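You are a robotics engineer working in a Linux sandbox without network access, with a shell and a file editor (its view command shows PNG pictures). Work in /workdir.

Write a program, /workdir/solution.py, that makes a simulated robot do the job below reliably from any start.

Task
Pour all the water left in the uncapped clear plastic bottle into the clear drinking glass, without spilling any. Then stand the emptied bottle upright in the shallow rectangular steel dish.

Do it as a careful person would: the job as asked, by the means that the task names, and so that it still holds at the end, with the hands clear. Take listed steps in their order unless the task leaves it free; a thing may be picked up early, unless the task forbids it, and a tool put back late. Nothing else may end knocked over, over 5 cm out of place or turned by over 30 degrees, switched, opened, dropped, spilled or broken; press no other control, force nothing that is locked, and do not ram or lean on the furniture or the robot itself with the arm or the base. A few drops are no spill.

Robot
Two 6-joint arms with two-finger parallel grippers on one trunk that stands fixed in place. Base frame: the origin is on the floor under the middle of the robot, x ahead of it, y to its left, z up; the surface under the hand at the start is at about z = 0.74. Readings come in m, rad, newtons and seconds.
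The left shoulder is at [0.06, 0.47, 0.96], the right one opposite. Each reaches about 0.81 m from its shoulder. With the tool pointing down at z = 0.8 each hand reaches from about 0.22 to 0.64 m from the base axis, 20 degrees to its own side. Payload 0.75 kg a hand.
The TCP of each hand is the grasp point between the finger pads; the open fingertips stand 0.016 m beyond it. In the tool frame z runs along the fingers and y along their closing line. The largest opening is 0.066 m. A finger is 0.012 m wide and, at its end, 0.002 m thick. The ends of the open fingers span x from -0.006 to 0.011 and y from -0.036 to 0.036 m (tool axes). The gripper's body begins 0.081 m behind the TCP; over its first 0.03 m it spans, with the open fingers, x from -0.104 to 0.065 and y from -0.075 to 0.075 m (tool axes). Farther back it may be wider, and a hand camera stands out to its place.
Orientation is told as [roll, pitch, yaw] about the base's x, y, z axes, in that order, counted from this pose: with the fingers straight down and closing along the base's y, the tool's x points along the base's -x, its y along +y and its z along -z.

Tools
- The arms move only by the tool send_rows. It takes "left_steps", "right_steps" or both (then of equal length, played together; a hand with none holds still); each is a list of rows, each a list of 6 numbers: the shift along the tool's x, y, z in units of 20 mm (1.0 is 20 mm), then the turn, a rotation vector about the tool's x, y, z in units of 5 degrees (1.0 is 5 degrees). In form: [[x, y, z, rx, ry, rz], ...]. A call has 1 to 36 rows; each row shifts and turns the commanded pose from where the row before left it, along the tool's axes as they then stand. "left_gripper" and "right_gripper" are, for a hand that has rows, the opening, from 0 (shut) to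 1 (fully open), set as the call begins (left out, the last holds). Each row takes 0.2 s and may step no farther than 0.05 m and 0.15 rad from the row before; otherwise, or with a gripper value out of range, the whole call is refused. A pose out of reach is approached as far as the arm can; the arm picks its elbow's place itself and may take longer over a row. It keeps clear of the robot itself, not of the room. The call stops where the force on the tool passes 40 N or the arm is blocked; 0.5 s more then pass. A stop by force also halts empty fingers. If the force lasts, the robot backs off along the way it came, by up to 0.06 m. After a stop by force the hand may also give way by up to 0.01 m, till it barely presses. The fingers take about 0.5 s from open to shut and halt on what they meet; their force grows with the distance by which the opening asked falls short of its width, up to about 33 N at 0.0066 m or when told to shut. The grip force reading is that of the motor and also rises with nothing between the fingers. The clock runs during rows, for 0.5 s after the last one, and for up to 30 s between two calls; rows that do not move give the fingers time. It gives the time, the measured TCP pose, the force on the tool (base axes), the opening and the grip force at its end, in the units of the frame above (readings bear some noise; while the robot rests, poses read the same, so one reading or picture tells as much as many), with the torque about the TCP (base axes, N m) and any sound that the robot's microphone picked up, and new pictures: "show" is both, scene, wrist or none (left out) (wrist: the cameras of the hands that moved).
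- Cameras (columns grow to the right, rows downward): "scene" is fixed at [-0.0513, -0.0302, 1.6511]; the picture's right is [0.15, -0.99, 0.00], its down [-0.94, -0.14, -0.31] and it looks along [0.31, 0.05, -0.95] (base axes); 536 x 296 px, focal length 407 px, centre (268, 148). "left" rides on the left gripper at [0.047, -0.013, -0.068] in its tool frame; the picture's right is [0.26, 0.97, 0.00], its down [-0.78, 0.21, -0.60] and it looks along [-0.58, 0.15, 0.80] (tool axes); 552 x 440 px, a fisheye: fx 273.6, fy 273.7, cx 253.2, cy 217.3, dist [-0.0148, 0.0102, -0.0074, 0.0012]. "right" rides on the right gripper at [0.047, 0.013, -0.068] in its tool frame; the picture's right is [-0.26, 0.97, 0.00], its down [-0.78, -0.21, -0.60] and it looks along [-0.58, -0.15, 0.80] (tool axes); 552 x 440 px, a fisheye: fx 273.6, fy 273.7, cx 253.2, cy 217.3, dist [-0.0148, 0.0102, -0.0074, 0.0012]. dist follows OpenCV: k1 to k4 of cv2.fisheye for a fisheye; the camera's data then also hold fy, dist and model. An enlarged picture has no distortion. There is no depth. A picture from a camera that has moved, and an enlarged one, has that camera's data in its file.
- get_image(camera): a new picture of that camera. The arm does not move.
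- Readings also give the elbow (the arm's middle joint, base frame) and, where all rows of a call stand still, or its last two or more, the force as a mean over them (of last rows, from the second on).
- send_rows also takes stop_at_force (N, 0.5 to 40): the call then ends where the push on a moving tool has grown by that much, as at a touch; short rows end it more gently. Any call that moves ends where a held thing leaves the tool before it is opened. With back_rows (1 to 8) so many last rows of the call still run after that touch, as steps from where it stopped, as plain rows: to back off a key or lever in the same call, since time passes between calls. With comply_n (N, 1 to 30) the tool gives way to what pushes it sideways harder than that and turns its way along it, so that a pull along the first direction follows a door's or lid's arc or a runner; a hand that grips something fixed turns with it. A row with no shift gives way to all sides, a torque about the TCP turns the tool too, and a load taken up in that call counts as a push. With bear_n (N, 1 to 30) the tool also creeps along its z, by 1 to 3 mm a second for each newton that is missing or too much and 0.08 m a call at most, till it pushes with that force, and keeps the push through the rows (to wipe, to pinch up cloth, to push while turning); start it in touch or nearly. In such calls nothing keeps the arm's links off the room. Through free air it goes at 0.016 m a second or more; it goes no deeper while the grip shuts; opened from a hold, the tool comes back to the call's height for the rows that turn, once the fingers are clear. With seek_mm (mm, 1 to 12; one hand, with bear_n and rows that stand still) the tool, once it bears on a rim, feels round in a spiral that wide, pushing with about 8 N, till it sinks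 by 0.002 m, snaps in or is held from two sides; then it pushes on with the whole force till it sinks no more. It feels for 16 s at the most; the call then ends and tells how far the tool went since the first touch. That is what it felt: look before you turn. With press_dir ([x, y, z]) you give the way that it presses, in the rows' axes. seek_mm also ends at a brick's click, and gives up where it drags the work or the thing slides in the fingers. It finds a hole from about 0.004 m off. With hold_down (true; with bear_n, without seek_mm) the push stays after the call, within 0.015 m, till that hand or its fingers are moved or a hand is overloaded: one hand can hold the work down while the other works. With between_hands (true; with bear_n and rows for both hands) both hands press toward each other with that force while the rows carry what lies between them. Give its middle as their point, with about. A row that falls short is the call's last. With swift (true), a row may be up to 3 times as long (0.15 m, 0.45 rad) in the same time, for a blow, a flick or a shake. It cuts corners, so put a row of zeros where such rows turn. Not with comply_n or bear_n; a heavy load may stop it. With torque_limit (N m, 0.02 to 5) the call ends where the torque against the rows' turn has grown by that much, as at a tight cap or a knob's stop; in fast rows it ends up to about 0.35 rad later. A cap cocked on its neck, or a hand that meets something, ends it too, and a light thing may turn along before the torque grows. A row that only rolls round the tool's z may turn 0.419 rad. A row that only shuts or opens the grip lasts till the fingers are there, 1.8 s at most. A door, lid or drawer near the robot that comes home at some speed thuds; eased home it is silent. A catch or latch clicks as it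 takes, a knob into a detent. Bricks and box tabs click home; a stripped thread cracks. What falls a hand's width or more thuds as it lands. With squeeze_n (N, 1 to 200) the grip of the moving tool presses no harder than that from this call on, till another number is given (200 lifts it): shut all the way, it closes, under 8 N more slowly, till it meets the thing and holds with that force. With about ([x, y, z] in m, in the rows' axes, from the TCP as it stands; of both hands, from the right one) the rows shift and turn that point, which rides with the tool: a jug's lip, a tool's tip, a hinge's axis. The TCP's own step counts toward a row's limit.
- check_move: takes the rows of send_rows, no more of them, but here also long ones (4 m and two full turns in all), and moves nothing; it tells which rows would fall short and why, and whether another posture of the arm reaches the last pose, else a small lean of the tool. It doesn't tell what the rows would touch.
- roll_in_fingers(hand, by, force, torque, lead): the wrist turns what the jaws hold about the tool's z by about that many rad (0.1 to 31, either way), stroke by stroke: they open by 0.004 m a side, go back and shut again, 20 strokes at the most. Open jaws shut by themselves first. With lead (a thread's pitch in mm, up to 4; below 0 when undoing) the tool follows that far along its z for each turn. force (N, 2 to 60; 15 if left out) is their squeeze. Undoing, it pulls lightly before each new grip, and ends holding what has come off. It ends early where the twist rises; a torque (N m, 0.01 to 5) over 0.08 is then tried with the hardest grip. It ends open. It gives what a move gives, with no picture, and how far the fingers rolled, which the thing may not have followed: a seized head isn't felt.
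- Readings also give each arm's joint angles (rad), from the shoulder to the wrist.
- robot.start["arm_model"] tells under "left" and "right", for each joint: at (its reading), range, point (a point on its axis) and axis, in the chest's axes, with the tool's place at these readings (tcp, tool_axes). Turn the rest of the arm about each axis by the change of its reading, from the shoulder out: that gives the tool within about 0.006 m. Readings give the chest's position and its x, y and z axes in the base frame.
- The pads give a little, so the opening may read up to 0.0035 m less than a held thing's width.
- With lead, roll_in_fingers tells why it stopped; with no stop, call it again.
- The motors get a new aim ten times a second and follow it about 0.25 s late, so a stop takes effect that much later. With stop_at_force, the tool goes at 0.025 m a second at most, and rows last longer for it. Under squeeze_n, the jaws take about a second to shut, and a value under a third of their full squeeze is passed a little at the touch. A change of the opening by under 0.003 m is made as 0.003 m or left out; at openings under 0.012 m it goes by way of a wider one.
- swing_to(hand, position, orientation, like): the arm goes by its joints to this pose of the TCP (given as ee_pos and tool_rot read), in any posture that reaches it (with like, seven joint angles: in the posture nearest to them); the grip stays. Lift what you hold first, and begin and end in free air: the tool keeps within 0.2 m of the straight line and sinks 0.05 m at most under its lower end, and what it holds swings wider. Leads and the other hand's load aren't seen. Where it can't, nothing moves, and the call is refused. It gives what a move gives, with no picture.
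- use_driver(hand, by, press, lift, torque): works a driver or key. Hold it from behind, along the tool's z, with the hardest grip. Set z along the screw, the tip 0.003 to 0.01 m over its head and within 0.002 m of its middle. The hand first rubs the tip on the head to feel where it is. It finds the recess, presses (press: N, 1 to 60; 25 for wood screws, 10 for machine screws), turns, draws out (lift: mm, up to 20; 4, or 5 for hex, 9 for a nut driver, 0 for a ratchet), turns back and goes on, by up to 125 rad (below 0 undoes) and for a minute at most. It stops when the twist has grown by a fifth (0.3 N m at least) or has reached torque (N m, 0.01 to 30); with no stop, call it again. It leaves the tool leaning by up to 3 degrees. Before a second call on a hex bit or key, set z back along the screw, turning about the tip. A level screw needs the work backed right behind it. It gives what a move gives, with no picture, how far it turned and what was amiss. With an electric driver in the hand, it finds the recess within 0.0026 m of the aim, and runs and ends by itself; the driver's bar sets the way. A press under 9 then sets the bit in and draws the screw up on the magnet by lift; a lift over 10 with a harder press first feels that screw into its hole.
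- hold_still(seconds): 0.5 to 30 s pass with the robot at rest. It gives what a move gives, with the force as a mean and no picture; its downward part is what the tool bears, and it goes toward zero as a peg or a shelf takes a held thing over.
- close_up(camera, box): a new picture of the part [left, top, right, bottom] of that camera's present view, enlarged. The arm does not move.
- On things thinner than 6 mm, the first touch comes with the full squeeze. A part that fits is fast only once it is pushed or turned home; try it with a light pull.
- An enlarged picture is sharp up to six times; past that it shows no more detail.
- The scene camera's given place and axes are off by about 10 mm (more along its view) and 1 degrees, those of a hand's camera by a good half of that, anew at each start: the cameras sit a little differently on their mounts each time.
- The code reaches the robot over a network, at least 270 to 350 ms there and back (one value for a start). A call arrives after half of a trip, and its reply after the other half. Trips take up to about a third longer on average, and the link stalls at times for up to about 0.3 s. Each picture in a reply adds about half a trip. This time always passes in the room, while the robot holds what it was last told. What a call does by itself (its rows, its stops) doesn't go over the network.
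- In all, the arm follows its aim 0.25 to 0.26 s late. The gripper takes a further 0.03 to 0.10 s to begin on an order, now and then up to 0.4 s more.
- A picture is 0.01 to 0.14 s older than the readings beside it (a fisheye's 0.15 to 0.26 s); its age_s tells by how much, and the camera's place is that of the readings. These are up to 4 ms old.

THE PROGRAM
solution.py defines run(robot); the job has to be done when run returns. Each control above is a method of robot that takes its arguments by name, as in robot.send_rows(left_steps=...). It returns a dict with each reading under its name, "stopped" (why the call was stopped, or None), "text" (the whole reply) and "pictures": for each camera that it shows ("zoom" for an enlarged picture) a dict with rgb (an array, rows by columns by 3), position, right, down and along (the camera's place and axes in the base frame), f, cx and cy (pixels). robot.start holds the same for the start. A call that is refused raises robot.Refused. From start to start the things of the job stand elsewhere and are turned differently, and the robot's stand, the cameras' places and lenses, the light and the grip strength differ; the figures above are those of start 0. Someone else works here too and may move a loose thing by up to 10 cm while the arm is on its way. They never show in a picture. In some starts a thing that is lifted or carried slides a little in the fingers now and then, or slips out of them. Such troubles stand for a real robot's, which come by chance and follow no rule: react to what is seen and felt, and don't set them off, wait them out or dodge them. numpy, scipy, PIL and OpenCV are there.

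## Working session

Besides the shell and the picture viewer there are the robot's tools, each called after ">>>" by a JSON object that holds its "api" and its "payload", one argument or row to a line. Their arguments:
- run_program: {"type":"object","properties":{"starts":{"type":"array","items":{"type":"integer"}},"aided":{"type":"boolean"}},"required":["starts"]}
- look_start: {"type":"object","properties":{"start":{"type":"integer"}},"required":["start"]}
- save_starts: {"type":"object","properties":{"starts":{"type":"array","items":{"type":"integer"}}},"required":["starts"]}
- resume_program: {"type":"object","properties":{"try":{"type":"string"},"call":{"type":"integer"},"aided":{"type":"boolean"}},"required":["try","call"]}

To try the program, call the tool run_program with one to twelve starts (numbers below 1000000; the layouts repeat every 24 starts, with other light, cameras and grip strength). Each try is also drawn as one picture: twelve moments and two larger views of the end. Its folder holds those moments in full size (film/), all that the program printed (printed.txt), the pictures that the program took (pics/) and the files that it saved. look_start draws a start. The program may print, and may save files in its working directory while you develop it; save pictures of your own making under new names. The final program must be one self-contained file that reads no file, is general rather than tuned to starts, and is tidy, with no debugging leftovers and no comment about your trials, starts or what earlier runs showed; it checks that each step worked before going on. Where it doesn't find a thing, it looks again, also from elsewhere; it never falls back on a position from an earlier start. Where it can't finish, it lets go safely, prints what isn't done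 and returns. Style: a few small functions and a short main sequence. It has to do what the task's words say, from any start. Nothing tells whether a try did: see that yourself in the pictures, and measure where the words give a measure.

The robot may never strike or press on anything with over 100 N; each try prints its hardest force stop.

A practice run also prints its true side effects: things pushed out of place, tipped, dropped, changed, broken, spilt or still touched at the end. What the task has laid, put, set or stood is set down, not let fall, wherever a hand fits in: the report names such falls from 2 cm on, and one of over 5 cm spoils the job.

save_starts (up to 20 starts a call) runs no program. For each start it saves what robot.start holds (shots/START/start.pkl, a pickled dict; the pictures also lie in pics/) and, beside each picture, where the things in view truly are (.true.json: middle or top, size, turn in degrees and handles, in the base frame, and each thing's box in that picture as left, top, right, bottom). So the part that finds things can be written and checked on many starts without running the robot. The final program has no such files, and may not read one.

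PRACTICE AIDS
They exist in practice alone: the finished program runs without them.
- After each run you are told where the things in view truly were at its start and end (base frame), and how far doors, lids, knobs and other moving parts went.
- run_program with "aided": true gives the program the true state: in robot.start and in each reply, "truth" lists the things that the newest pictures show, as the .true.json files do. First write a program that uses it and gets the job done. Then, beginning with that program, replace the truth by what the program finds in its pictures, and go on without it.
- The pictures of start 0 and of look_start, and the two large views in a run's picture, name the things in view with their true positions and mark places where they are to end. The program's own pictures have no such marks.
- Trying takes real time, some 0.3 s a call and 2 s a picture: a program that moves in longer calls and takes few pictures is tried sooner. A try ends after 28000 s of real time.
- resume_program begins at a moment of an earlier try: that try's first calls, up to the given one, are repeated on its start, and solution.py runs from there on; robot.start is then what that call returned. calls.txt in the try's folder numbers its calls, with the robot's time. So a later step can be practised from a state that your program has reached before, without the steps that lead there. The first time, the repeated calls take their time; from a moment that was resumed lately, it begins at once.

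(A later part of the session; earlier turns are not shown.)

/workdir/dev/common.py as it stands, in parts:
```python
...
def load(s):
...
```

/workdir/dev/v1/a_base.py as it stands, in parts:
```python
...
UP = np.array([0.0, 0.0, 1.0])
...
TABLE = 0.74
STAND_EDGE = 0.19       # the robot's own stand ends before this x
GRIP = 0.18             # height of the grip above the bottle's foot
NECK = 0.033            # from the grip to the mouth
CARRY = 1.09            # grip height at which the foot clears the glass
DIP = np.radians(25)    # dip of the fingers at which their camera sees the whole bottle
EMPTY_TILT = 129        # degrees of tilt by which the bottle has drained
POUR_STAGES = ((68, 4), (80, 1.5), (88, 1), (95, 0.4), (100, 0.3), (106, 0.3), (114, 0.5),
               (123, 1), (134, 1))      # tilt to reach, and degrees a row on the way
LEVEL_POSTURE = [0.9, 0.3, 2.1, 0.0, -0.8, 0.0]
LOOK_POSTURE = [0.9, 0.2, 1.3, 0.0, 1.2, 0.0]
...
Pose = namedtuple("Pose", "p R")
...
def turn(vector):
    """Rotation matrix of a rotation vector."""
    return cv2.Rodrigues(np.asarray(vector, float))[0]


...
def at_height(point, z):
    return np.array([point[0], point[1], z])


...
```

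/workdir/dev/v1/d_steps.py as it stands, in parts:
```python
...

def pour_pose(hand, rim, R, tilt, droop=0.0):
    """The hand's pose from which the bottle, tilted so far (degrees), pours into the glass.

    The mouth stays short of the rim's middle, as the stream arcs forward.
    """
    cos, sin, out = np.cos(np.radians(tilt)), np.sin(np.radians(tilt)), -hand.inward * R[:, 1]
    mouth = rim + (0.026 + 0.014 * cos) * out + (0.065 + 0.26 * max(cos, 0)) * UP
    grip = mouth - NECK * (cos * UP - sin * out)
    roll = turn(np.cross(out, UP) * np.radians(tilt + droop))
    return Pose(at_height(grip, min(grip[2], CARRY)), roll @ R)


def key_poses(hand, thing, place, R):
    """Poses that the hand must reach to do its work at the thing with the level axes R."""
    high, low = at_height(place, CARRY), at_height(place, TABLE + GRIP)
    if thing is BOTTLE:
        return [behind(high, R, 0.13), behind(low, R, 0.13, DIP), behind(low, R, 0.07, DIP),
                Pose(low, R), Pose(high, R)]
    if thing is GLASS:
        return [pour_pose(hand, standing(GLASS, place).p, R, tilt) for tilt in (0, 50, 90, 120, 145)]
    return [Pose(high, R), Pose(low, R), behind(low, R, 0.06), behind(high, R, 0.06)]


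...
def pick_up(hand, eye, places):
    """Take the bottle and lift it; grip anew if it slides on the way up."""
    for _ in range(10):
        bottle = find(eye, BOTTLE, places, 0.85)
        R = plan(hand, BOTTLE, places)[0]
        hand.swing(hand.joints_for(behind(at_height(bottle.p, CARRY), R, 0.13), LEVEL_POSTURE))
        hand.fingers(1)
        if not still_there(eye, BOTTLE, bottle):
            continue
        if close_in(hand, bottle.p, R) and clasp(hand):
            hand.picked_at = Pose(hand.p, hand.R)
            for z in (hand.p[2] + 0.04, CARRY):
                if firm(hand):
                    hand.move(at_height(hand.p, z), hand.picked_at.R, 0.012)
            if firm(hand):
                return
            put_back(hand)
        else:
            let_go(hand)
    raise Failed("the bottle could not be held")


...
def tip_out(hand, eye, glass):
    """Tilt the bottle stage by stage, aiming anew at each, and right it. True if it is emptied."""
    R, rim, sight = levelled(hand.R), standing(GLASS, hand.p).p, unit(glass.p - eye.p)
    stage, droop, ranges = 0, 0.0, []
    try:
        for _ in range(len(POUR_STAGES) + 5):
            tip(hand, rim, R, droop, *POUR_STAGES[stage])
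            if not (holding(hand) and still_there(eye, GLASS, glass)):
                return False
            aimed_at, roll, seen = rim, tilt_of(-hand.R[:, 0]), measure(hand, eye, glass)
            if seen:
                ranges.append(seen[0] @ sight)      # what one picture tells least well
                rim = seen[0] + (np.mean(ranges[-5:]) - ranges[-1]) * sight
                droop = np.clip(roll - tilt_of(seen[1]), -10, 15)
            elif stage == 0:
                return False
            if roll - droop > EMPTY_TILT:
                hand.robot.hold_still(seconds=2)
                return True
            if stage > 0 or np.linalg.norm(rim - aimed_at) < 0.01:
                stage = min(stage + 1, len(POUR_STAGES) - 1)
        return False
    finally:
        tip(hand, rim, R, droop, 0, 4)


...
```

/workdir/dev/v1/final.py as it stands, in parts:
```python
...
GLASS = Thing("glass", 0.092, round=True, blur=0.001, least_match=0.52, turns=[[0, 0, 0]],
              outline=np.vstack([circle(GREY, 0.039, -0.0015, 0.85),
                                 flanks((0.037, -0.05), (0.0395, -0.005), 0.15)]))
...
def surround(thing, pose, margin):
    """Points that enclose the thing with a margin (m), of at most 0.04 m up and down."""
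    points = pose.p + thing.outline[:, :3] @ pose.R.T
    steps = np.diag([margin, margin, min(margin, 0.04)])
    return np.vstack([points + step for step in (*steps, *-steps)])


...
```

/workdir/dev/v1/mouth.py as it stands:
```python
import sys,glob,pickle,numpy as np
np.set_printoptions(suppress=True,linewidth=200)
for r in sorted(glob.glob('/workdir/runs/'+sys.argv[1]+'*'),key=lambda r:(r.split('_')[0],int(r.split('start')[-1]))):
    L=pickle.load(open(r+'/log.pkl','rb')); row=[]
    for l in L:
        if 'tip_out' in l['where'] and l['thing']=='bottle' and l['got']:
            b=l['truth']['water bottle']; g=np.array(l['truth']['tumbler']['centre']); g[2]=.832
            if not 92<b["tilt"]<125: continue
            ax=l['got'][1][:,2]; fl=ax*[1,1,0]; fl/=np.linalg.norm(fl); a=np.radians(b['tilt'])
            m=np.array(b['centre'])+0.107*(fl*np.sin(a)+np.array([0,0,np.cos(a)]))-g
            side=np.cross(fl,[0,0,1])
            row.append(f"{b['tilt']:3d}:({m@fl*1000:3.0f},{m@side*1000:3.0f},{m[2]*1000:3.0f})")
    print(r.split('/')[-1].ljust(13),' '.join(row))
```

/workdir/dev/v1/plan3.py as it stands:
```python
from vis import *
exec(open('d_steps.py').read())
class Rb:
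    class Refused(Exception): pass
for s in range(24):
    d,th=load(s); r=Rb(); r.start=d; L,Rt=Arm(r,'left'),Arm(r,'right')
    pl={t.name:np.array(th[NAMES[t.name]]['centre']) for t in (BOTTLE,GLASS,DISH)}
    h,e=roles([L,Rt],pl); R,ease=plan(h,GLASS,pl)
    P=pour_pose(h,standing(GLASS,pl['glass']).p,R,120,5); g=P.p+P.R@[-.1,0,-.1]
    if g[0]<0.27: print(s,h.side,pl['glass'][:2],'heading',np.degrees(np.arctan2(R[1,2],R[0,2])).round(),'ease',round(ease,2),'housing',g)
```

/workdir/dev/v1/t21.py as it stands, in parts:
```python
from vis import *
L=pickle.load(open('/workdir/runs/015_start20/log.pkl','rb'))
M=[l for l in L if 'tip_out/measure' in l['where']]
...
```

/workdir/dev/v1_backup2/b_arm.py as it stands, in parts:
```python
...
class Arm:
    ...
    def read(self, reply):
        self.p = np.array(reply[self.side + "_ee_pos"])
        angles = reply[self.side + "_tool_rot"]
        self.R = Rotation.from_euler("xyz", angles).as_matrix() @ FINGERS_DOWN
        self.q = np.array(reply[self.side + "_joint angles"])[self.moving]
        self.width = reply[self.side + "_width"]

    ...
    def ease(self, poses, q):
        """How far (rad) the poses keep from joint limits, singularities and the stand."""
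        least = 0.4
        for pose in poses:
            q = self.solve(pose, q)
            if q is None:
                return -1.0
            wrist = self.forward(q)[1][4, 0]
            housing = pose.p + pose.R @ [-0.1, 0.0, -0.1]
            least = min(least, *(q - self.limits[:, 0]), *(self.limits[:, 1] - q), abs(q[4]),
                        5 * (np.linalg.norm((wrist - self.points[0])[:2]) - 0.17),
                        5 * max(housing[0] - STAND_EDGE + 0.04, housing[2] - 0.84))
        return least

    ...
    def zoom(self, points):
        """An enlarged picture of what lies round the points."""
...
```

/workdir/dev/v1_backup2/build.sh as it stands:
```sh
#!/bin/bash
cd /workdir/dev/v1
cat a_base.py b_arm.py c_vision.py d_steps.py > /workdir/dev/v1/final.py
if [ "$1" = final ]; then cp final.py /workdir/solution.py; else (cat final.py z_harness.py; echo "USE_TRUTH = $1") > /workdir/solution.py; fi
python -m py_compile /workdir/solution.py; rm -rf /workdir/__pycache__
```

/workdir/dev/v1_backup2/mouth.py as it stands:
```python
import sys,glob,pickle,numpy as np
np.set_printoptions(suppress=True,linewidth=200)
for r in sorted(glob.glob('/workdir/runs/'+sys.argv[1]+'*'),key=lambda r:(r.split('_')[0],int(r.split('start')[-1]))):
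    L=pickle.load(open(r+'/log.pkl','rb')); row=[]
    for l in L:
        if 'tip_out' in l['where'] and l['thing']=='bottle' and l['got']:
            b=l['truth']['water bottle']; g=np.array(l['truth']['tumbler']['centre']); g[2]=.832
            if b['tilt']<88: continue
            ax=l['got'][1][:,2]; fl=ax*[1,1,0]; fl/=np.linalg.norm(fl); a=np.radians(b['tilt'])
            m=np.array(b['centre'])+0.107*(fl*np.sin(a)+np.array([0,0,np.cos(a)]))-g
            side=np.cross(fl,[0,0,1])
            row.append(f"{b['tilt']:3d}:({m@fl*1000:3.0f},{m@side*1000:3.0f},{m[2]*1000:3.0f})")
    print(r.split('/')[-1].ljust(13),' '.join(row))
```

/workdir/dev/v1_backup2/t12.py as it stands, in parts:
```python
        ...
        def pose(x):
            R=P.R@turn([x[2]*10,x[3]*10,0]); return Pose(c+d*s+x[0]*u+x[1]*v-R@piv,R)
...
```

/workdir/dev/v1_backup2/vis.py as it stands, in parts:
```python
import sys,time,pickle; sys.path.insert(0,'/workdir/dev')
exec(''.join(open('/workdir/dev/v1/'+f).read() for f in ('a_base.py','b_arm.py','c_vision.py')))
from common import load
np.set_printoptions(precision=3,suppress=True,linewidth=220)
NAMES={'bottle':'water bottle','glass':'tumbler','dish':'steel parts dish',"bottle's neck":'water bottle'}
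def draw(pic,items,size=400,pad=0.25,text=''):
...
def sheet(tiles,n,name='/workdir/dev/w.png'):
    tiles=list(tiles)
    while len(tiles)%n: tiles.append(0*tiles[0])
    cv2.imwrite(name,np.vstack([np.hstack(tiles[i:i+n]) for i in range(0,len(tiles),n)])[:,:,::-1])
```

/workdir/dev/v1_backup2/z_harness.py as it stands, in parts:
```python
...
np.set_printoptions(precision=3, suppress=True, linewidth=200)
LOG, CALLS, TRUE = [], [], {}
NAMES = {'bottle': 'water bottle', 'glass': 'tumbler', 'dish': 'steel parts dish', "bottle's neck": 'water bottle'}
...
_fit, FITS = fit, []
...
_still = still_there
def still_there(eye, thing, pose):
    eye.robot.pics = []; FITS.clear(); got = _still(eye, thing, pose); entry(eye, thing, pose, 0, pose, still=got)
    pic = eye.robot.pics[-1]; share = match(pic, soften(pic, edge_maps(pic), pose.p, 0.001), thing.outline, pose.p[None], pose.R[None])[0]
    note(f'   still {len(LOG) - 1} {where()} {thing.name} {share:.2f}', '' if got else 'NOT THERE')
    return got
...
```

```bash
cd /workdir/dev/v1; python - <<'E'
def sub(f,a,b):
    s=open(f).read(); assert s.count(a)==1,(f,a,s.count(a)); open(f,'w').write(s.replace(a,b))
d='d_steps.py'; a='a_base.py'; b='b_arm.py'
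s=open(d).read(); i=s.index('def pour_pose('); j=s.index('def key_poses(')
open(d,'w').write(s[:i]+'''def pour_pose(hand, rim, R, tilt, droop=0.0):
    """The hand's pose from which the bottle, tilted so far (degrees), pours into the glass.

    The mouth stays short of the rim's middle, as the stream arcs forward, and
    as low as the bottle's foot, the lower finger and the gripper's housing allow.
    """
    cos, sin, out = np.cos(np.radians(tilt)), np.sin(np.radians(tilt)), -hand.inward * R[:, 1]
    height = np.interp(cos, (-0.34, 0, 1), (0.04, 0.064, 0.33))
    grip = rim + (0.022 + 0.012 * cos) * out + height * UP - NECK * (cos * UP - sin * out)
    R = turn(np.cross(out, UP) * np.radians(tilt + droop)) @ R
    x, _, z = grip + R @ HOUSING
    clear = grip[2] + max(0, min(STAND_TOP + 0.025 - z, 3 * (STAND_EDGE + 0.025 - x)))
    return Pose(at_height(grip, min(clear, CARRY)), R)


'''+s[j:])
sub(d,"if stage > 0 or np.linalg.norm(rim - aimed_at) < 0.01:","if roll - droop > 92 or np.linalg.norm(rim - aimed_at) < 0.01:")
sub(d,"np.mean(ranges[-5:])","np.mean(ranges)")
sub(d,"    for _ in range(10):\n        bottle = find","    for _ in range(16):\n        bottle = find")
sub(a,'''POUR_STAGES = ((68, 4), (80, 1.5), (88, 1), (95, 0.4), (100, 0.3), (106, 0.3), (114, 0.5),
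               (123, 1), (134, 1))      # tilt to reach, and degrees a row on the way
''','''POUR_STAGES = (68, 4), (78, 1.5), (87, 1), (118, 1), (134, 1.5)     # tilt, and degrees a row
''')
sub(a,"STAND_EDGE = 0.19       # the robot's own stand ends before this x\n","STAND_EDGE = 0.19       # the robot's own stand ends before this x\nSTAND_TOP = 0.83\nHOUSING = np.array([-0.1, 0.0, -0.1])       # the gripper's most outlying part, in tool axes\n")
sub(b,'''            housing = pose.p + pose.R @ [-0.1, 0.0, -0.1]
''','''            x, _, z = pose.p + pose.R @ HOUSING
''')
sub(b,"5 * max(housing[0] - STAND_EDGE + 0.04, housing[2] - 0.84))","5 * max(x - STAND_EDGE + 0.04, z - STAND_TOP - 0.01))")
h='z_harness.py'
sub(h,"    eye.robot.pics = []; FITS.clear(); got = _still(eye, thing, pose);","    eye.robot.pics = []; FITS.clear()\n    if thing is GLASS and WET: eye.zoom(surround(thing, Pose(pose.p - 0.09 * UP, pose.R), 0.06)[::2])\n    got = _still(eye, thing, pose);")
sub(h,"LOG, CALLS, TRUE = [], [], {}","LOG, CALLS, TRUE, WET = [], [], {}, True")
E
cat > wet.py <<'E'
from vis import *
import glob
tiles=[]
for r in sorted(glob.glob('/workdir/runs/'+sys.argv[1]+'*')):
    L=pickle.load(open(r+'/log.pkl','rb'))
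    S=[l for l in L if l['thing']=='glass' and 'still' in l]; dry=[l for l in S if l['truth']['water bottle']['tilt']<92][-1]
    A,B=dry['pics'][0],S[-1]['pics'][0]
    a,b=[cv2.GaussianBlur(p['rgb'].astype(np.float32),(0,0),1.2) for p in (A,B)]
    if a.shape!=b.shape: b=cv2.resize(b,a.shape[1::-1])
    d=np.log((b+5)/(a+5)).mean(2); d-=cv2.medianBlur(np.clip(128+d*200,0,255).astype(np.uint8),41)/200-.64; d=np.clip(128+d*900,0,255).astype(np.uint8)
    im=np.zeros((552,552,3),np.uint8); im[:d.shape[0],:d.shape[1]]=d[...,None]; n=int(sys.argv[2]); im=cv2.resize(im,(1500//n,1500//n),interpolation=cv2.INTER_AREA)
    cv2.putText(im,r.split('/')[-1],(3,14),0,0.45,(255,255,0),1); tiles.append(im)
sheet(tiles,n)
E
python plan3.py; ./build.sh False
```

```text
4 left [0.326 0.22 ] heading -73.0 ease 0.33 housing [0.261 0.305 0.831]
6 left [0.249 0.08 ] heading -104.0 ease 0.4 housing [0.237 0.186 0.831]
12 left [0.276 0.354] heading -78.0 ease 0.11 housing [0.219 0.444 0.831]
13 left [0.265 0.296] heading -80.0 ease 0.17 housing [0.211 0.388 0.842]
14 left [0.228 0.185] heading -109.0 ease 0.27 housing [0.226 0.292 0.831]
15 left [0.325 0.175] heading -78.0 ease 0.38 housing [0.268 0.265 0.831]
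17 left [0.333 0.296] heading -72.0 ease 0.29 housing [0.267 0.38  0.831]
18 left [0.317 0.312] heading -72.0 ease 0.28 housing [0.25  0.395 0.831]
20 left [0.247 0.224] heading -93.0 ease 0.28 housing [0.215 0.326 0.833]
22 left [0.291 0.174] heading -82.0 ease 0.35 housing [0.24  0.268 0.831]
```

>>> {"api": "run_program", "payload": {
  "starts": [15,1001,1003,1020],
  "aided": true
}}

```text
start 15: the program ran to its end; ended at 206 s after 128 calls; force stops 0; side effects: none; picture: runs/017_start15/film.png
truly, at the start (base frame, m): water bottle middle [0.367, -0.015, 0.846], turned -33.0 degrees; tumbler middle [0.325, 0.175, 0.786], turned 9.0 degrees; steel parts dish top [0.318, -0.184, 0.742], turned -160.0 degrees; steel parts dish middle [0.318, -0.184, 0.75], turned -160.0 degrees; throttle stick middle [0.568, 0.147, 0.806], turned to -26.0 degrees (shut -26.0, open 26.0); checker step key middle [0.512, -0.138, 0.759], slid to -0.0 (shut 0.0, open 0.002); elevator stick middle [0.582, 0.053, 0.81], turned to 0.0 degrees (shut 0.0, open 26.0); cell checker middle [0.53, -0.11, 0.749], turned -90.0 degrees; radio transmitter middle [0.584, 0.1, 0.768], turned -90.0 degrees; kitchen scale tare button middle [0.479, 0.285, 0.759], slid to -0.0 (shut 0.0, open 0.002); rudder gimbal middle [0.582, 0.147, 0.777], turned to 0.0 degrees (shut 0.0, open 26.0); aileron gimbal middle [0.582, 0.053, 0.777], turned to 0.0 degrees (shut 0.0, open 26.0); three-cell battery pack middle [0.528, -0.345, 0.754], turned -76.0 degrees; checker lead middle [0.599, -0.15, 0.743]; checker plug middle [0.629, -0.206, 0.745], turned 175.0 degrees; kitchen scale middle [0.565, 0.34, 0.749], turned -90.0 degrees
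truly, at the end (base frame, m): water bottle middle [0.317, -0.186, 0.849], turned -49.0 degrees; tumbler middle [0.325, 0.175, 0.786], turned 9.0 degrees; steel parts dish top [0.318, -0.184, 0.742], turned -160.0 degrees; steel parts dish middle [0.318, -0.184, 0.75], turned -160.0 degrees; cell checker middle [0.53, -0.11, 0.749], turned -90.0 degrees; elevator stick middle [0.582, 0.053, 0.81], turned to 0.0 degrees (shut 0.0, open 26.0); three-cell battery pack middle [0.528, -0.345, 0.754], turned -76.0 degrees
truly, parts that move: throttle stick turns from -26 (shut) to 26 (open) degrees: -26 at the start, -26 to -26 on the way, -26 at the end; checker step key slides from 0 (shut) to 2 (open) mm: -0 at the start, -0 to -0 on the way, -0 at the end; elevator stick turns from 0 (shut) to 26 (open) degrees: 0 at the start, 0 to 0 on the way, 0 at the end; kitchen scale tare button slides from 0 (shut) to 2 (open) mm: -0 at the start, -0 to -0 on the way, -0 at the end; rudder gimbal turns from 0 (shut) to 26 (open) degrees: 0 at the start, 0 to 0 on the way, 0 at the end; aileron gimbal turns from 0 (shut) to 26 (open) degrees: 0 at the start, 0 to 0 on the way, 0 at the end; steel box latch turns from 0 (shut) to 110 (open) degrees: -0 at the start, -0 to -0 on the way, -0 at the end; left case latch turns from 0 (shut) to 146 (open) degrees: 146 at the start, 146 to 146 on the way, 146 at the end

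start 1001: the program ran to its end; ended at 205 s after 121 calls; force stops 0; side effects: none; picture: runs/017_start1001/film.png
truly, at the start (base frame, m): water bottle middle [0.256, 0.033, 0.846], turned -161.0 degrees; tumbler middle [0.333, 0.296, 0.786], turned 27.0 degrees; steel parts dish top [0.305, -0.235, 0.742], turned -104.0 degrees; steel parts dish middle [0.305, -0.235, 0.75], turned -104.0 degrees; checker step key middle [0.512, -0.138, 0.759], slid to -0.0 (shut 0.0, open 0.002); cell checker middle [0.53, -0.11, 0.749], turned -90.0 degrees; kitchen scale tare button middle [0.479, 0.285, 0.759], slid to -0.0 (shut 0.0, open 0.002); elevator stick middle [0.582, 0.053, 0.81], turned to 0.0 degrees (shut 0.0, open 26.0); radio transmitter middle [0.584, 0.1, 0.768], turned -90.0 degrees; rudder gimbal middle [0.582, 0.147, 0.777], turned to 0.0 degrees (shut 0.0, open 26.0); aileron gimbal middle [0.582, 0.053, 0.777], turned to 0.0 degrees (shut 0.0, open 26.0); checker lead middle [0.599, -0.15, 0.743]; three-cell battery pack middle [0.528, -0.346, 0.754], turned -76.0 degrees; checker plug middle [0.629, -0.206, 0.745], turned 175.0 degrees; lid middle [0.35, 0.45, 0.746], turned -90.0 degrees; kitchen scale middle [0.565, 0.34, 0.749], turned -90.0 degrees
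truly, at the end (base frame, m): water bottle middle [0.304, -0.23, 0.849], turned -151.0 degrees; tumbler middle [0.333, 0.296, 0.786], turned 27.0 degrees; steel parts dish top [0.305, -0.235, 0.742], turned -104.0 degrees; steel parts dish middle [0.305, -0.235, 0.75], turned -104.0 degrees; checker step key middle [0.512, -0.138, 0.759], slid to -0.0 (shut 0.0, open 0.002); cell checker middle [0.53, -0.11, 0.749], turned -90.0 degrees; three-cell battery pack middle [0.528, -0.346, 0.754], turned -76.0 degrees
truly, parts that move: checker step key slides from 0 (shut) to 2 (open) mm: -0 at the start, -0 to -0 on the way, -0 at the end; kitchen scale tare button slides from 0 (shut) to 2 (open) mm: -0 at the start, -0 to -0 on the way, -0 at the end; elevator stick turns from 0 (shut) to 26 (open) degrees: 0 at the start, 0 to 0 on the way, 0 at the end; rudder gimbal turns from 0 (shut) to 26 (open) degrees: 0 at the start, 0 to 0 on the way, 0 at the end; aileron gimbal turns from 0 (shut) to 26 (open) degrees: 0 at the start, 0 to 0 on the way, 0 at the end; steel box latch turns from 0 (shut) to 110 (open) degrees: -0 at the start, -0 to -0 on the way, -0 at the end; throttle stick turns from -26 (shut) to 26 (open) degrees: -26 at the start, -26 to -26 on the way, -26 at the end; transmitter power switch slides from 0 (shut) to 10 (open) mm: 0 at the start, 0 to 0 on the way, 0 at the end

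start 1003: the program ran to its end; ended at 200 s after 119 calls; force stops 0; side effects: none; picture: runs/017_start1003/film.png
truly, at the start (base frame, m): water bottle middle [0.432, -0.005, 0.846], turned -64.0 degrees; tumbler middle [0.392, 0.144, 0.786], turned 124.0 degrees; steel parts dish top [0.426, -0.25, 0.742], turned 172.0 degrees; steel parts dish middle [0.426, -0.25, 0.75], turned 172.0 degrees; kitchen scale tare button middle [0.529, 0.285, 0.759], slid to -0.0 (shut 0.0, open 0.002); cell checker middle [0.58, -0.11, 0.749], turned -90.0 degrees; elevator stick middle [0.632, 0.053, 0.81], turned to 0.0 degrees (shut 0.0, open 26.0)
truly, at the end (base frame, m): water bottle middle [0.426, -0.251, 0.849], turned -48.0 degrees; tumbler middle [0.392, 0.144, 0.786], turned 124.0 degrees; steel parts dish top [0.426, -0.25, 0.742], turned 172.0 degrees; steel parts dish middle [0.426, -0.25, 0.75], turned 172.0 degrees; elevator stick middle [0.632, 0.053, 0.81], turned to 0.0 degrees (shut 0.0, open 26.0); three-cell battery pack middle [0.578, -0.345, 0.754], turned -76.0 degrees; transmitter power switch middle [0.592, 0.105, 0.79], slid to 0.0 (shut 0.0, open 0.01); throttle stick middle [0.618, 0.147, 0.806], turned to -26.0 degrees (shut -26.0, open 26.0); aileron gimbal middle [0.632, 0.053, 0.777], turned to 0.0 degrees (shut 0.0, open 26.0); motor hold switch middle [0.678, 0.034, 0.804], turned to 18.0 degrees (shut -18.0, open 18.0); radio transmitter middle [0.634, 0.1, 0.768], turned -90.0 degrees; four-cell battery pack middle [0.65, -0.33, 0.754], turned -99.0 degrees; cell checker middle [0.58, -0.11, 0.749], turned -90.0 degrees; rudder gimbal middle [0.632, 0.147, 0.777], turned to 0.0 degrees (shut 0.0, open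 26.0); checker plug middle [0.679, -0.206, 0.745], turned 175.0 degrees; checker lead middle [0.649, -0.15, 0.743]
truly, parts that move: kitchen scale tare button slides from 0 (shut) to 2 (open) mm: -0 at the start, -0 to -0 on the way, -0 at the end; elevator stick turns from 0 (shut) to 26 (open) degrees: 0 at the start, 0 to 0 on the way, 0 at the end; rudder gimbal turns from 0 (shut) to 26 (open) degrees: 0 at the start, 0 to 0 on the way, 0 at the end; left case latch turns from 0 (shut) to 146 (open) degrees: 146 at the start, 146 to 146 on the way, 146 at the end; steel box latch turns from 0 (shut) to 110 (open) degrees: -0 at the start, -0 to -0 on the way, -0 at the end; aileron gimbal turns from 0 (shut) to 26 (open) degrees: 0 at the start, 0 to 0 on the way, 0 at the end; transmitter power switch slides from 0 (shut) to 10 (open) mm: 0 at the start, 0 to 0 on the way, 0 at the end; checker step key slides from 0 (shut) to 2 (open) mm: -0 at the start, -0 to -0 on the way, -0 at the end

start 1020: the program ran to its end; ended at 335 s after 195 calls; force stops 0; side effects: none; picture: runs/017_start1020/film.png
truly, at the start (base frame, m): water bottle middle [0.402, 0.102, 0.846], turned 32.0 degrees; tumbler middle [0.276, 0.354, 0.786], turned 81.0 degrees; steel parts dish top [0.312, -0.212, 0.742], turned 64.0 degrees; steel parts dish middle [0.312, -0.212, 0.75], turned 64.0 degrees; cell checker middle [0.53, -0.11, 0.749], turned -90.0 degrees; elevator stick middle [0.582, 0.053, 0.81], turned to 0.0 degrees (shut 0.0, open 26.0); aileron gimbal middle [0.582, 0.053, 0.777], turned to 0.0 degrees (shut 0.0, open 26.0); kitchen scale tare button middle [0.479, 0.285, 0.759], slid to -0.0 (shut 0.0, open 0.002); radio transmitter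 middle [0.584, 0.1, 0.768], turned -90.0 degrees
truly, at the end (base frame, m): water bottle middle [0.31, -0.21, 0.849], turned 28.0 degrees; tumbler middle [0.276, 0.354, 0.786], turned 81.0 degrees; steel parts dish top [0.312, -0.212, 0.742], turned 64.0 degrees; steel parts dish middle [0.312, -0.212, 0.75], turned 64.0 degrees; cell checker middle [0.53, -0.11, 0.749], turned -90.0 degrees; three-cell battery pack middle [0.528, -0.346, 0.754], turned -76.0 degrees
truly, parts that move: elevator stick turns from 0 (shut) to 26 (open) degrees: 0 at the start, 0 to 0 on the way, 0 at the end; aileron gimbal turns from 0 (shut) to 26 (open) degrees: 0 at the start, 0 to 0 on the way, 0 at the end; kitchen scale tare button slides from 0 (shut) to 2 (open) mm: -0 at the start, -0 to -0 on the way, -0 at the end; steel box latch turns from 0 (shut) to 110 (open) degrees: -0 at the start, -0 to -0 on the way, -0 at the end; throttle stick turns from -26 (shut) to 26 (open) degrees: -26 at the start, -26 to -26 on the way, -26 at the end; transmitter power switch slides from 0 (shut) to 10 (open) mm: 0 at the start, 0 to 0 on the way, 0 at the end; rudder gimbal turns from 0 (shut) to 26 (open) degrees: 0 at the start, 0 to 0 on the way, 0 at the end; left case latch turns from 0 (shut) to 146 (open) degrees: 146 at the start, 146 to 146 on the way, 146 at the end
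```

```bash
cd /workdir; sed -i 's/(118, 1), (134, 1.5)/(118, 2.2), (134, 1.5)/' solution.py; grep -n "^POUR_STAGES" solution.py
```

```text
26:POUR_STAGES = (68, 4), (78, 1.5), (87, 1), (118, 2.2), (134, 1.5)     # tilt, and degrees a row
```

>>> {"api": "run_program", "payload": {
  "starts": [15,1001,1003,1020],
  "aided": true
}}

```text
start 15: the program ran to its end; ended at 194 s after 120 calls; force stops 0; side effects: none; picture: runs/018_start15/film.png
truly, at the start (base frame, m): water bottle middle [0.367, -0.015, 0.846], turned -33.0 degrees; tumbler middle [0.325, 0.175, 0.786], turned 9.0 degrees; steel parts dish top [0.318, -0.184, 0.742], turned -160.0 degrees; steel parts dish middle [0.318, -0.184, 0.75], turned -160.0 degrees; throttle stick middle [0.568, 0.147, 0.806], turned to -26.0 degrees (shut -26.0, open 26.0); checker step key middle [0.512, -0.138, 0.759], slid to -0.0 (shut 0.0, open 0.002); elevator stick middle [0.582, 0.053, 0.81], turned to 0.0 degrees (shut 0.0, open 26.0); cell checker middle [0.53, -0.11, 0.749], turned -90.0 degrees; radio transmitter middle [0.584, 0.1, 0.768], turned -90.0 degrees; kitchen scale tare button middle [0.479, 0.285, 0.759], slid to -0.0 (shut 0.0, open 0.002); rudder gimbal middle [0.582, 0.147, 0.777], turned to 0.0 degrees (shut 0.0, open 26.0); aileron gimbal middle [0.582, 0.053, 0.777], turned to 0.0 degrees (shut 0.0, open 26.0); three-cell battery pack middle [0.528, -0.345, 0.754], turned -76.0 degrees; checker lead middle [0.599, -0.15, 0.743]; checker plug middle [0.629, -0.206, 0.745], turned 175.0 degrees; kitchen scale middle [0.565, 0.34, 0.749], turned -90.0 degrees
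truly, at the end (base frame, m): water bottle middle [0.318, -0.188, 0.849], turned -48.0 degrees; tumbler middle [0.325, 0.175, 0.786], turned 9.0 degrees; steel parts dish top [0.318, -0.184, 0.742], turned -160.0 degrees; steel parts dish middle [0.318, -0.184, 0.75], turned -160.0 degrees; cell checker middle [0.53, -0.11, 0.749], turned -90.0 degrees; three-cell battery pack middle [0.528, -0.345, 0.754], turned -76.0 degrees; elevator stick middle [0.582, 0.053, 0.81], turned to 0.0 degrees (shut 0.0, open 26.0)
truly, parts that move: throttle stick turns from -26 (shut) to 26 (open) degrees: -26 at the start, -26 to -26 on the way, -26 at the end; checker step key slides from 0 (shut) to 2 (open) mm: -0 at the start, -0 to -0 on the way, -0 at the end; elevator stick turns from 0 (shut) to 26 (open) degrees: 0 at the start, 0 to 0 on the way, 0 at the end; kitchen scale tare button slides from 0 (shut) to 2 (open) mm: -0 at the start, -0 to -0 on the way, -0 at the end; rudder gimbal turns from 0 (shut) to 26 (open) degrees: 0 at the start, 0 to 0 on the way, 0 at the end; aileron gimbal turns from 0 (shut) to 26 (open) degrees: 0 at the start, 0 to 0 on the way, 0 at the end; steel box latch turns from 0 (shut) to 110 (open) degrees: -0 at the start, -0 to -0 on the way, -0 at the end; left case latch turns from 0 (shut) to 146 (open) degrees: 146 at the start, 146 to 146 on the way, 146 at the end

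start 1001: the program ran to its end; ended at 192 s after 111 calls; force stops 0; side effects: none; picture: runs/018_start1001/film.png
truly, at the start (base frame, m): water bottle middle [0.256, 0.033, 0.846], turned -161.0 degrees; tumbler middle [0.333, 0.296, 0.786], turned 27.0 degrees; steel parts dish top [0.305, -0.235, 0.742], turned -104.0 degrees; steel parts dish middle [0.305, -0.235, 0.75], turned -104.0 degrees; checker step key middle [0.512, -0.138, 0.759], slid to -0.0 (shut 0.0, open 0.002); cell checker middle [0.53, -0.11, 0.749], turned -90.0 degrees; kitchen scale tare button middle [0.479, 0.285, 0.759], slid to -0.0 (shut 0.0, open 0.002); elevator stick middle [0.582, 0.053, 0.81], turned to 0.0 degrees (shut 0.0, open 26.0); radio transmitter middle [0.584, 0.1, 0.768], turned -90.0 degrees; rudder gimbal middle [0.582, 0.147, 0.777], turned to 0.0 degrees (shut 0.0, open 26.0); aileron gimbal middle [0.582, 0.053, 0.777], turned to 0.0 degrees (shut 0.0, open 26.0); checker lead middle [0.599, -0.15, 0.743]; three-cell battery pack middle [0.528, -0.346, 0.754], turned -76.0 degrees; checker plug middle [0.629, -0.206, 0.745], turned 175.0 degrees; lid middle [0.35, 0.45, 0.746], turned -90.0 degrees; kitchen scale middle [0.565, 0.34, 0.749], turned -90.0 degrees
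truly, at the end (base frame, m): water bottle middle [0.303, -0.232, 0.849], turned -156.0 degrees; tumbler middle [0.333, 0.296, 0.786], turned 27.0 degrees; steel parts dish top [0.305, -0.235, 0.742], turned -104.0 degrees; steel parts dish middle [0.305, -0.235, 0.75], turned -104.0 degrees; checker step key middle [0.512, -0.138, 0.759], slid to -0.0 (shut 0.0, open 0.002); cell checker middle [0.53, -0.11, 0.749], turned -90.0 degrees; three-cell battery pack middle [0.528, -0.346, 0.754], turned -76.0 degrees
truly, parts that move: checker step key slides from 0 (shut) to 2 (open) mm: -0 at the start, -0 to -0 on the way, -0 at the end; kitchen scale tare button slides from 0 (shut) to 2 (open) mm: -0 at the start, -0 to -0 on the way, -0 at the end; elevator stick turns from 0 (shut) to 26 (open) degrees: 0 at the start, 0 to 0 on the way, 0 at the end; rudder gimbal turns from 0 (shut) to 26 (open) degrees: 0 at the start, 0 to 0 on the way, 0 at the end; aileron gimbal turns from 0 (shut) to 26 (open) degrees: 0 at the start, 0 to 0 on the way, 0 at the end; steel box latch turns from 0 (shut) to 110 (open) degrees: -0 at the start, -0 to -0 on the way, -0 at the end; throttle stick turns from -26 (shut) to 26 (open) degrees: -26 at the start, -26 to -26 on the way, -26 at the end; transmitter power switch slides from 0 (shut) to 10 (open) mm: 0 at the start, 0 to 0 on the way, 0 at the end

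start 1003: the program ran to its end; ended at 198 s after 119 calls; force stops 0; side effects: none; picture: runs/018_start1003/film.png
truly, at the start (base frame, m): water bottle middle [0.432, -0.005, 0.846], turned -64.0 degrees; tumbler middle [0.392, 0.144, 0.786], turned 124.0 degrees; steel parts dish top [0.426, -0.25, 0.742], turned 172.0 degrees; steel parts dish middle [0.426, -0.25, 0.75], turned 172.0 degrees; kitchen scale tare button middle [0.529, 0.285, 0.759], slid to -0.0 (shut 0.0, open 0.002); cell checker middle [0.58, -0.11, 0.749], turned -90.0 degrees; elevator stick middle [0.632, 0.053, 0.81], turned to 0.0 degrees (shut 0.0, open 26.0)
truly, at the end (base frame, m): water bottle middle [0.426, -0.252, 0.849], turned -48.0 degrees; tumbler middle [0.392, 0.144, 0.786], turned 124.0 degrees; steel parts dish top [0.426, -0.25, 0.742], turned 172.0 degrees; steel parts dish middle [0.426, -0.25, 0.75], turned 172.0 degrees; elevator stick middle [0.632, 0.053, 0.81], turned to 0.0 degrees (shut 0.0, open 26.0); three-cell battery pack middle [0.578, -0.345, 0.754], turned -76.0 degrees; transmitter power switch middle [0.592, 0.105, 0.79], slid to 0.0 (shut 0.0, open 0.01); throttle stick middle [0.618, 0.147, 0.806], turned to -26.0 degrees (shut -26.0, open 26.0); aileron gimbal middle [0.632, 0.053, 0.777], turned to 0.0 degrees (shut 0.0, open 26.0); motor hold switch middle [0.678, 0.034, 0.804], turned to 18.0 degrees (shut -18.0, open 18.0); radio transmitter middle [0.634, 0.1, 0.768], turned -90.0 degrees; four-cell battery pack middle [0.65, -0.33, 0.754], turned -99.0 degrees; cell checker middle [0.58, -0.11, 0.749], turned -90.0 degrees; rudder gimbal middle [0.632, 0.147, 0.777], turned to 0.0 degrees (shut 0.0, open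 26.0); checker plug middle [0.679, -0.206, 0.745], turned 175.0 degrees; checker lead middle [0.649, -0.15, 0.743]
truly, parts that move: kitchen scale tare button slides from 0 (shut) to 2 (open) mm: -0 at the start, -0 to -0 on the way, -0 at the end; elevator stick turns from 0 (shut) to 26 (open) degrees: 0 at the start, 0 to 0 on the way, 0 at the end; rudder gimbal turns from 0 (shut) to 26 (open) degrees: 0 at the start, 0 to 0 on the way, 0 at the end; left case latch turns from 0 (shut) to 146 (open) degrees: 146 at the start, 146 to 146 on the way, 146 at the end; steel box latch turns from 0 (shut) to 110 (open) degrees: -0 at the start, -0 to -0 on the way, -0 at the end; aileron gimbal turns from 0 (shut) to 26 (open) degrees: 0 at the start, 0 to 0 on the way, 0 at the end; transmitter power switch slides from 0 (shut) to 10 (open) mm: 0 at the start, 0 to 0 on the way, 0 at the end; checker step key slides from 0 (shut) to 2 (open) mm: -0 at the start, -0 to -0 on the way, -0 at the end

start 1020: the program ran to its end; ended at 301 s after 172 calls; force stops 0; side effects: water bottle was dropped, not set down; picture: runs/018_start1020/film.png
truly, at the start (base frame, m): water bottle middle [0.402, 0.102, 0.846], turned 32.0 degrees; tumbler middle [0.276, 0.354, 0.786], turned 81.0 degrees; steel parts dish top [0.312, -0.212, 0.742], turned 64.0 degrees; steel parts dish middle [0.312, -0.212, 0.75], turned 64.0 degrees; cell checker middle [0.53, -0.11, 0.749], turned -90.0 degrees; elevator stick middle [0.582, 0.053, 0.81], turned to 0.0 degrees (shut 0.0, open 26.0); aileron gimbal middle [0.582, 0.053, 0.777], turned to 0.0 degrees (shut 0.0, open 26.0); kitchen scale tare button middle [0.479, 0.285, 0.759], slid to -0.0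 (shut 0.0, open 0.002); radio transmitter middle [0.584, 0.1, 0.768], turned -90.0 degrees
truly, at the end (base frame, m): water bottle middle [0.308, -0.21, 0.849], turned -65.0 degrees; tumbler middle [0.276, 0.354, 0.786], turned 81.0 degrees; steel parts dish top [0.312, -0.212, 0.742], turned 64.0 degrees; steel parts dish middle [0.312, -0.212, 0.75], turned 64.0 degrees; cell checker middle [0.53, -0.11, 0.749], turned -90.0 degrees; three-cell battery pack middle [0.528, -0.346, 0.754], turned -76.0 degrees
truly, parts that move: elevator stick turns from 0 (shut) to 26 (open) degrees: 0 at the start, 0 to 0 on the way, 0 at the end; aileron gimbal turns from 0 (shut) to 26 (open) degrees: 0 at the start, 0 to 0 on the way, 0 at the end; kitchen scale tare button slides from 0 (shut) to 2 (open) mm: -0 at the start, -0 to -0 on the way, -0 at the end; steel box latch turns from 0 (shut) to 110 (open) degrees: -0 at the start, -0 to -0 on the way, -0 at the end; throttle stick turns from -26 (shut) to 26 (open) degrees: -26 at the start, -26 to -26 on the way, -26 at the end; transmitter power switch slides from 0 (shut) to 10 (open) mm: 0 at the start, 0 to 0 on the way, 0 at the end; rudder gimbal turns from 0 (shut) to 26 (open) degrees: 0 at the start, 0 to 0 on the way, 0 at the end; left case latch turns from 0 (shut) to 146 (open) degrees: 146 at the start, 146 to 146 on the way, 146 at the end
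```

```bash
cd /workdir/dev/v1; python rep.py 01[78]; sed -i 's/if not 92<b\["tilt"\]<125/if not 83<b["tilt"]<145/' mouth.py; python mouth.py 01[78]; grep -l "out of reach" ../../runs/01[78]*/out.txt; python wet.py 01[78] 4
```

```text
018_start15 end [ 0. -4. 99.] 0 min [0.57, 0.7, 0.62] n 7 6 3 
      67.6 l clasp 37; FALSE 3 bottle survey 0.60
017_start15 end [-1. -2. 99.] 0 min [0.57, 0.71, 0.62] n 8 6 4 
      69.3 l clasp 37; 76.3 slide 37>34 pick_up
017_start1001 end [-1.  5. 99.] 0 min [0.49, 0.72, 0.67] n 7 6 3 
      67.5 l clasp 30; 72.6 l clasp 40; 108.2 slide 39>36 tip_out/tip
018_start1001 end [-2.  3. 99.] 0 min [0.49, 0.73, 0.67] n 7 5 2 
      69.7 l clasp 29; 74.8 l clasp 38; 146.6 slide 37>35 tip_out/tip; 155.7 slide 35>32 bring_over
018_start1003 end [ 0. -2. 99.] 0 min [0.45, 0.72, 0.72] n 7 6 2 
      69.1 r clasp 33; 74.0 r clasp 38
017_start1003 end [ 0. -1. 99.] 0 min [0.46, 0.72, 0.72] n 7 6 2 
      67.3 r clasp 29; 72.3 r clasp 38
018_start1020 end [-4.  2. 99.] 0 min [0.48, 0.74, 0.69] n 7 6 2 
      70.9 l clasp 32; 75.9 l clasp 38; 113.1 slide 37>35 tip_out/tip; 155.9 slide 35>32 tip_out/tip; 162.9 STOP sid/bring_over stopped in row 17 (left hand): the held thing left the tool; the comma; 162.9 slide 32>0 bring_over; 196.7 l clasp 35; 208.5 STOP sid/bring_over stopped in row 10 (left hand): the held thing left the tool; the comma; 208.5 slide 35>0 bring_over; !!spot 30 stand_in_dish/pick_up/find right bottle None None off None [0.; 248.7 l clasp 31; 253.7 l clasp 37
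017_start1020 end [-2.  2. 99.] 0 min [0.48, 0.73, 0.69] n 7 6 2 
      69.1 l clasp 32; 74.0 l clasp 38; 76.1 STOP pour/pick_up stopped in row 5 (left hand): the held thing left the tool; the comman; 76.1 slide 38>19 pick_up; 110.1 l clasp 32; 115.0 l clasp 37; 117.2 STOP pour/pick_up stopped in row 5 (left hand): the held thing left the tool; the comman; 117.2 slide 37>19 pick_up; 154.2 l clasp 32; 159.3 l clasp 37; 161.5 STOP pour/pick_up stopped in row 5 (left hand): the held thing left the tool; the comman; 161.5 slide 37>19 pick_up; 201.5 l clasp 33; 206.4 l clasp 38; 218.4 slide 38>34 bring_over; 298.4 slide 34>28 bring_over
017_start15    86:(-23,-22, 70) 117:(-16,-16, 30) 132:(-15,-16, 31)
017_start1001  87:(-19, 14, 83) 118:(-12, 11, 43) 135:(-14,  9, 41)
017_start1003  87:(-26, -7, 76) 118:(-14, -4, 44) 135:(-16,  0, 32)
017_start1020  88:(-21,  7, 78) 118:(-12,  4, 50) 135:(-11, -2, 41)
018_start15    87:(-25,-25, 68) 118:(-18,-16, 28) 132:(-15,-17, 28)
018_start1001  88:(-21, 11, 82) 119:(-16, 11, 43) 134:(-12, 10, 39)
018_start1003  88:(-20, -5, 76) 119:(-16, -5, 43) 135:(-14,  1, 35)
018_start1020  87:(-22, 15, 70) 118:(-15, 12, 53) 135:(-17,  2, 31)
```

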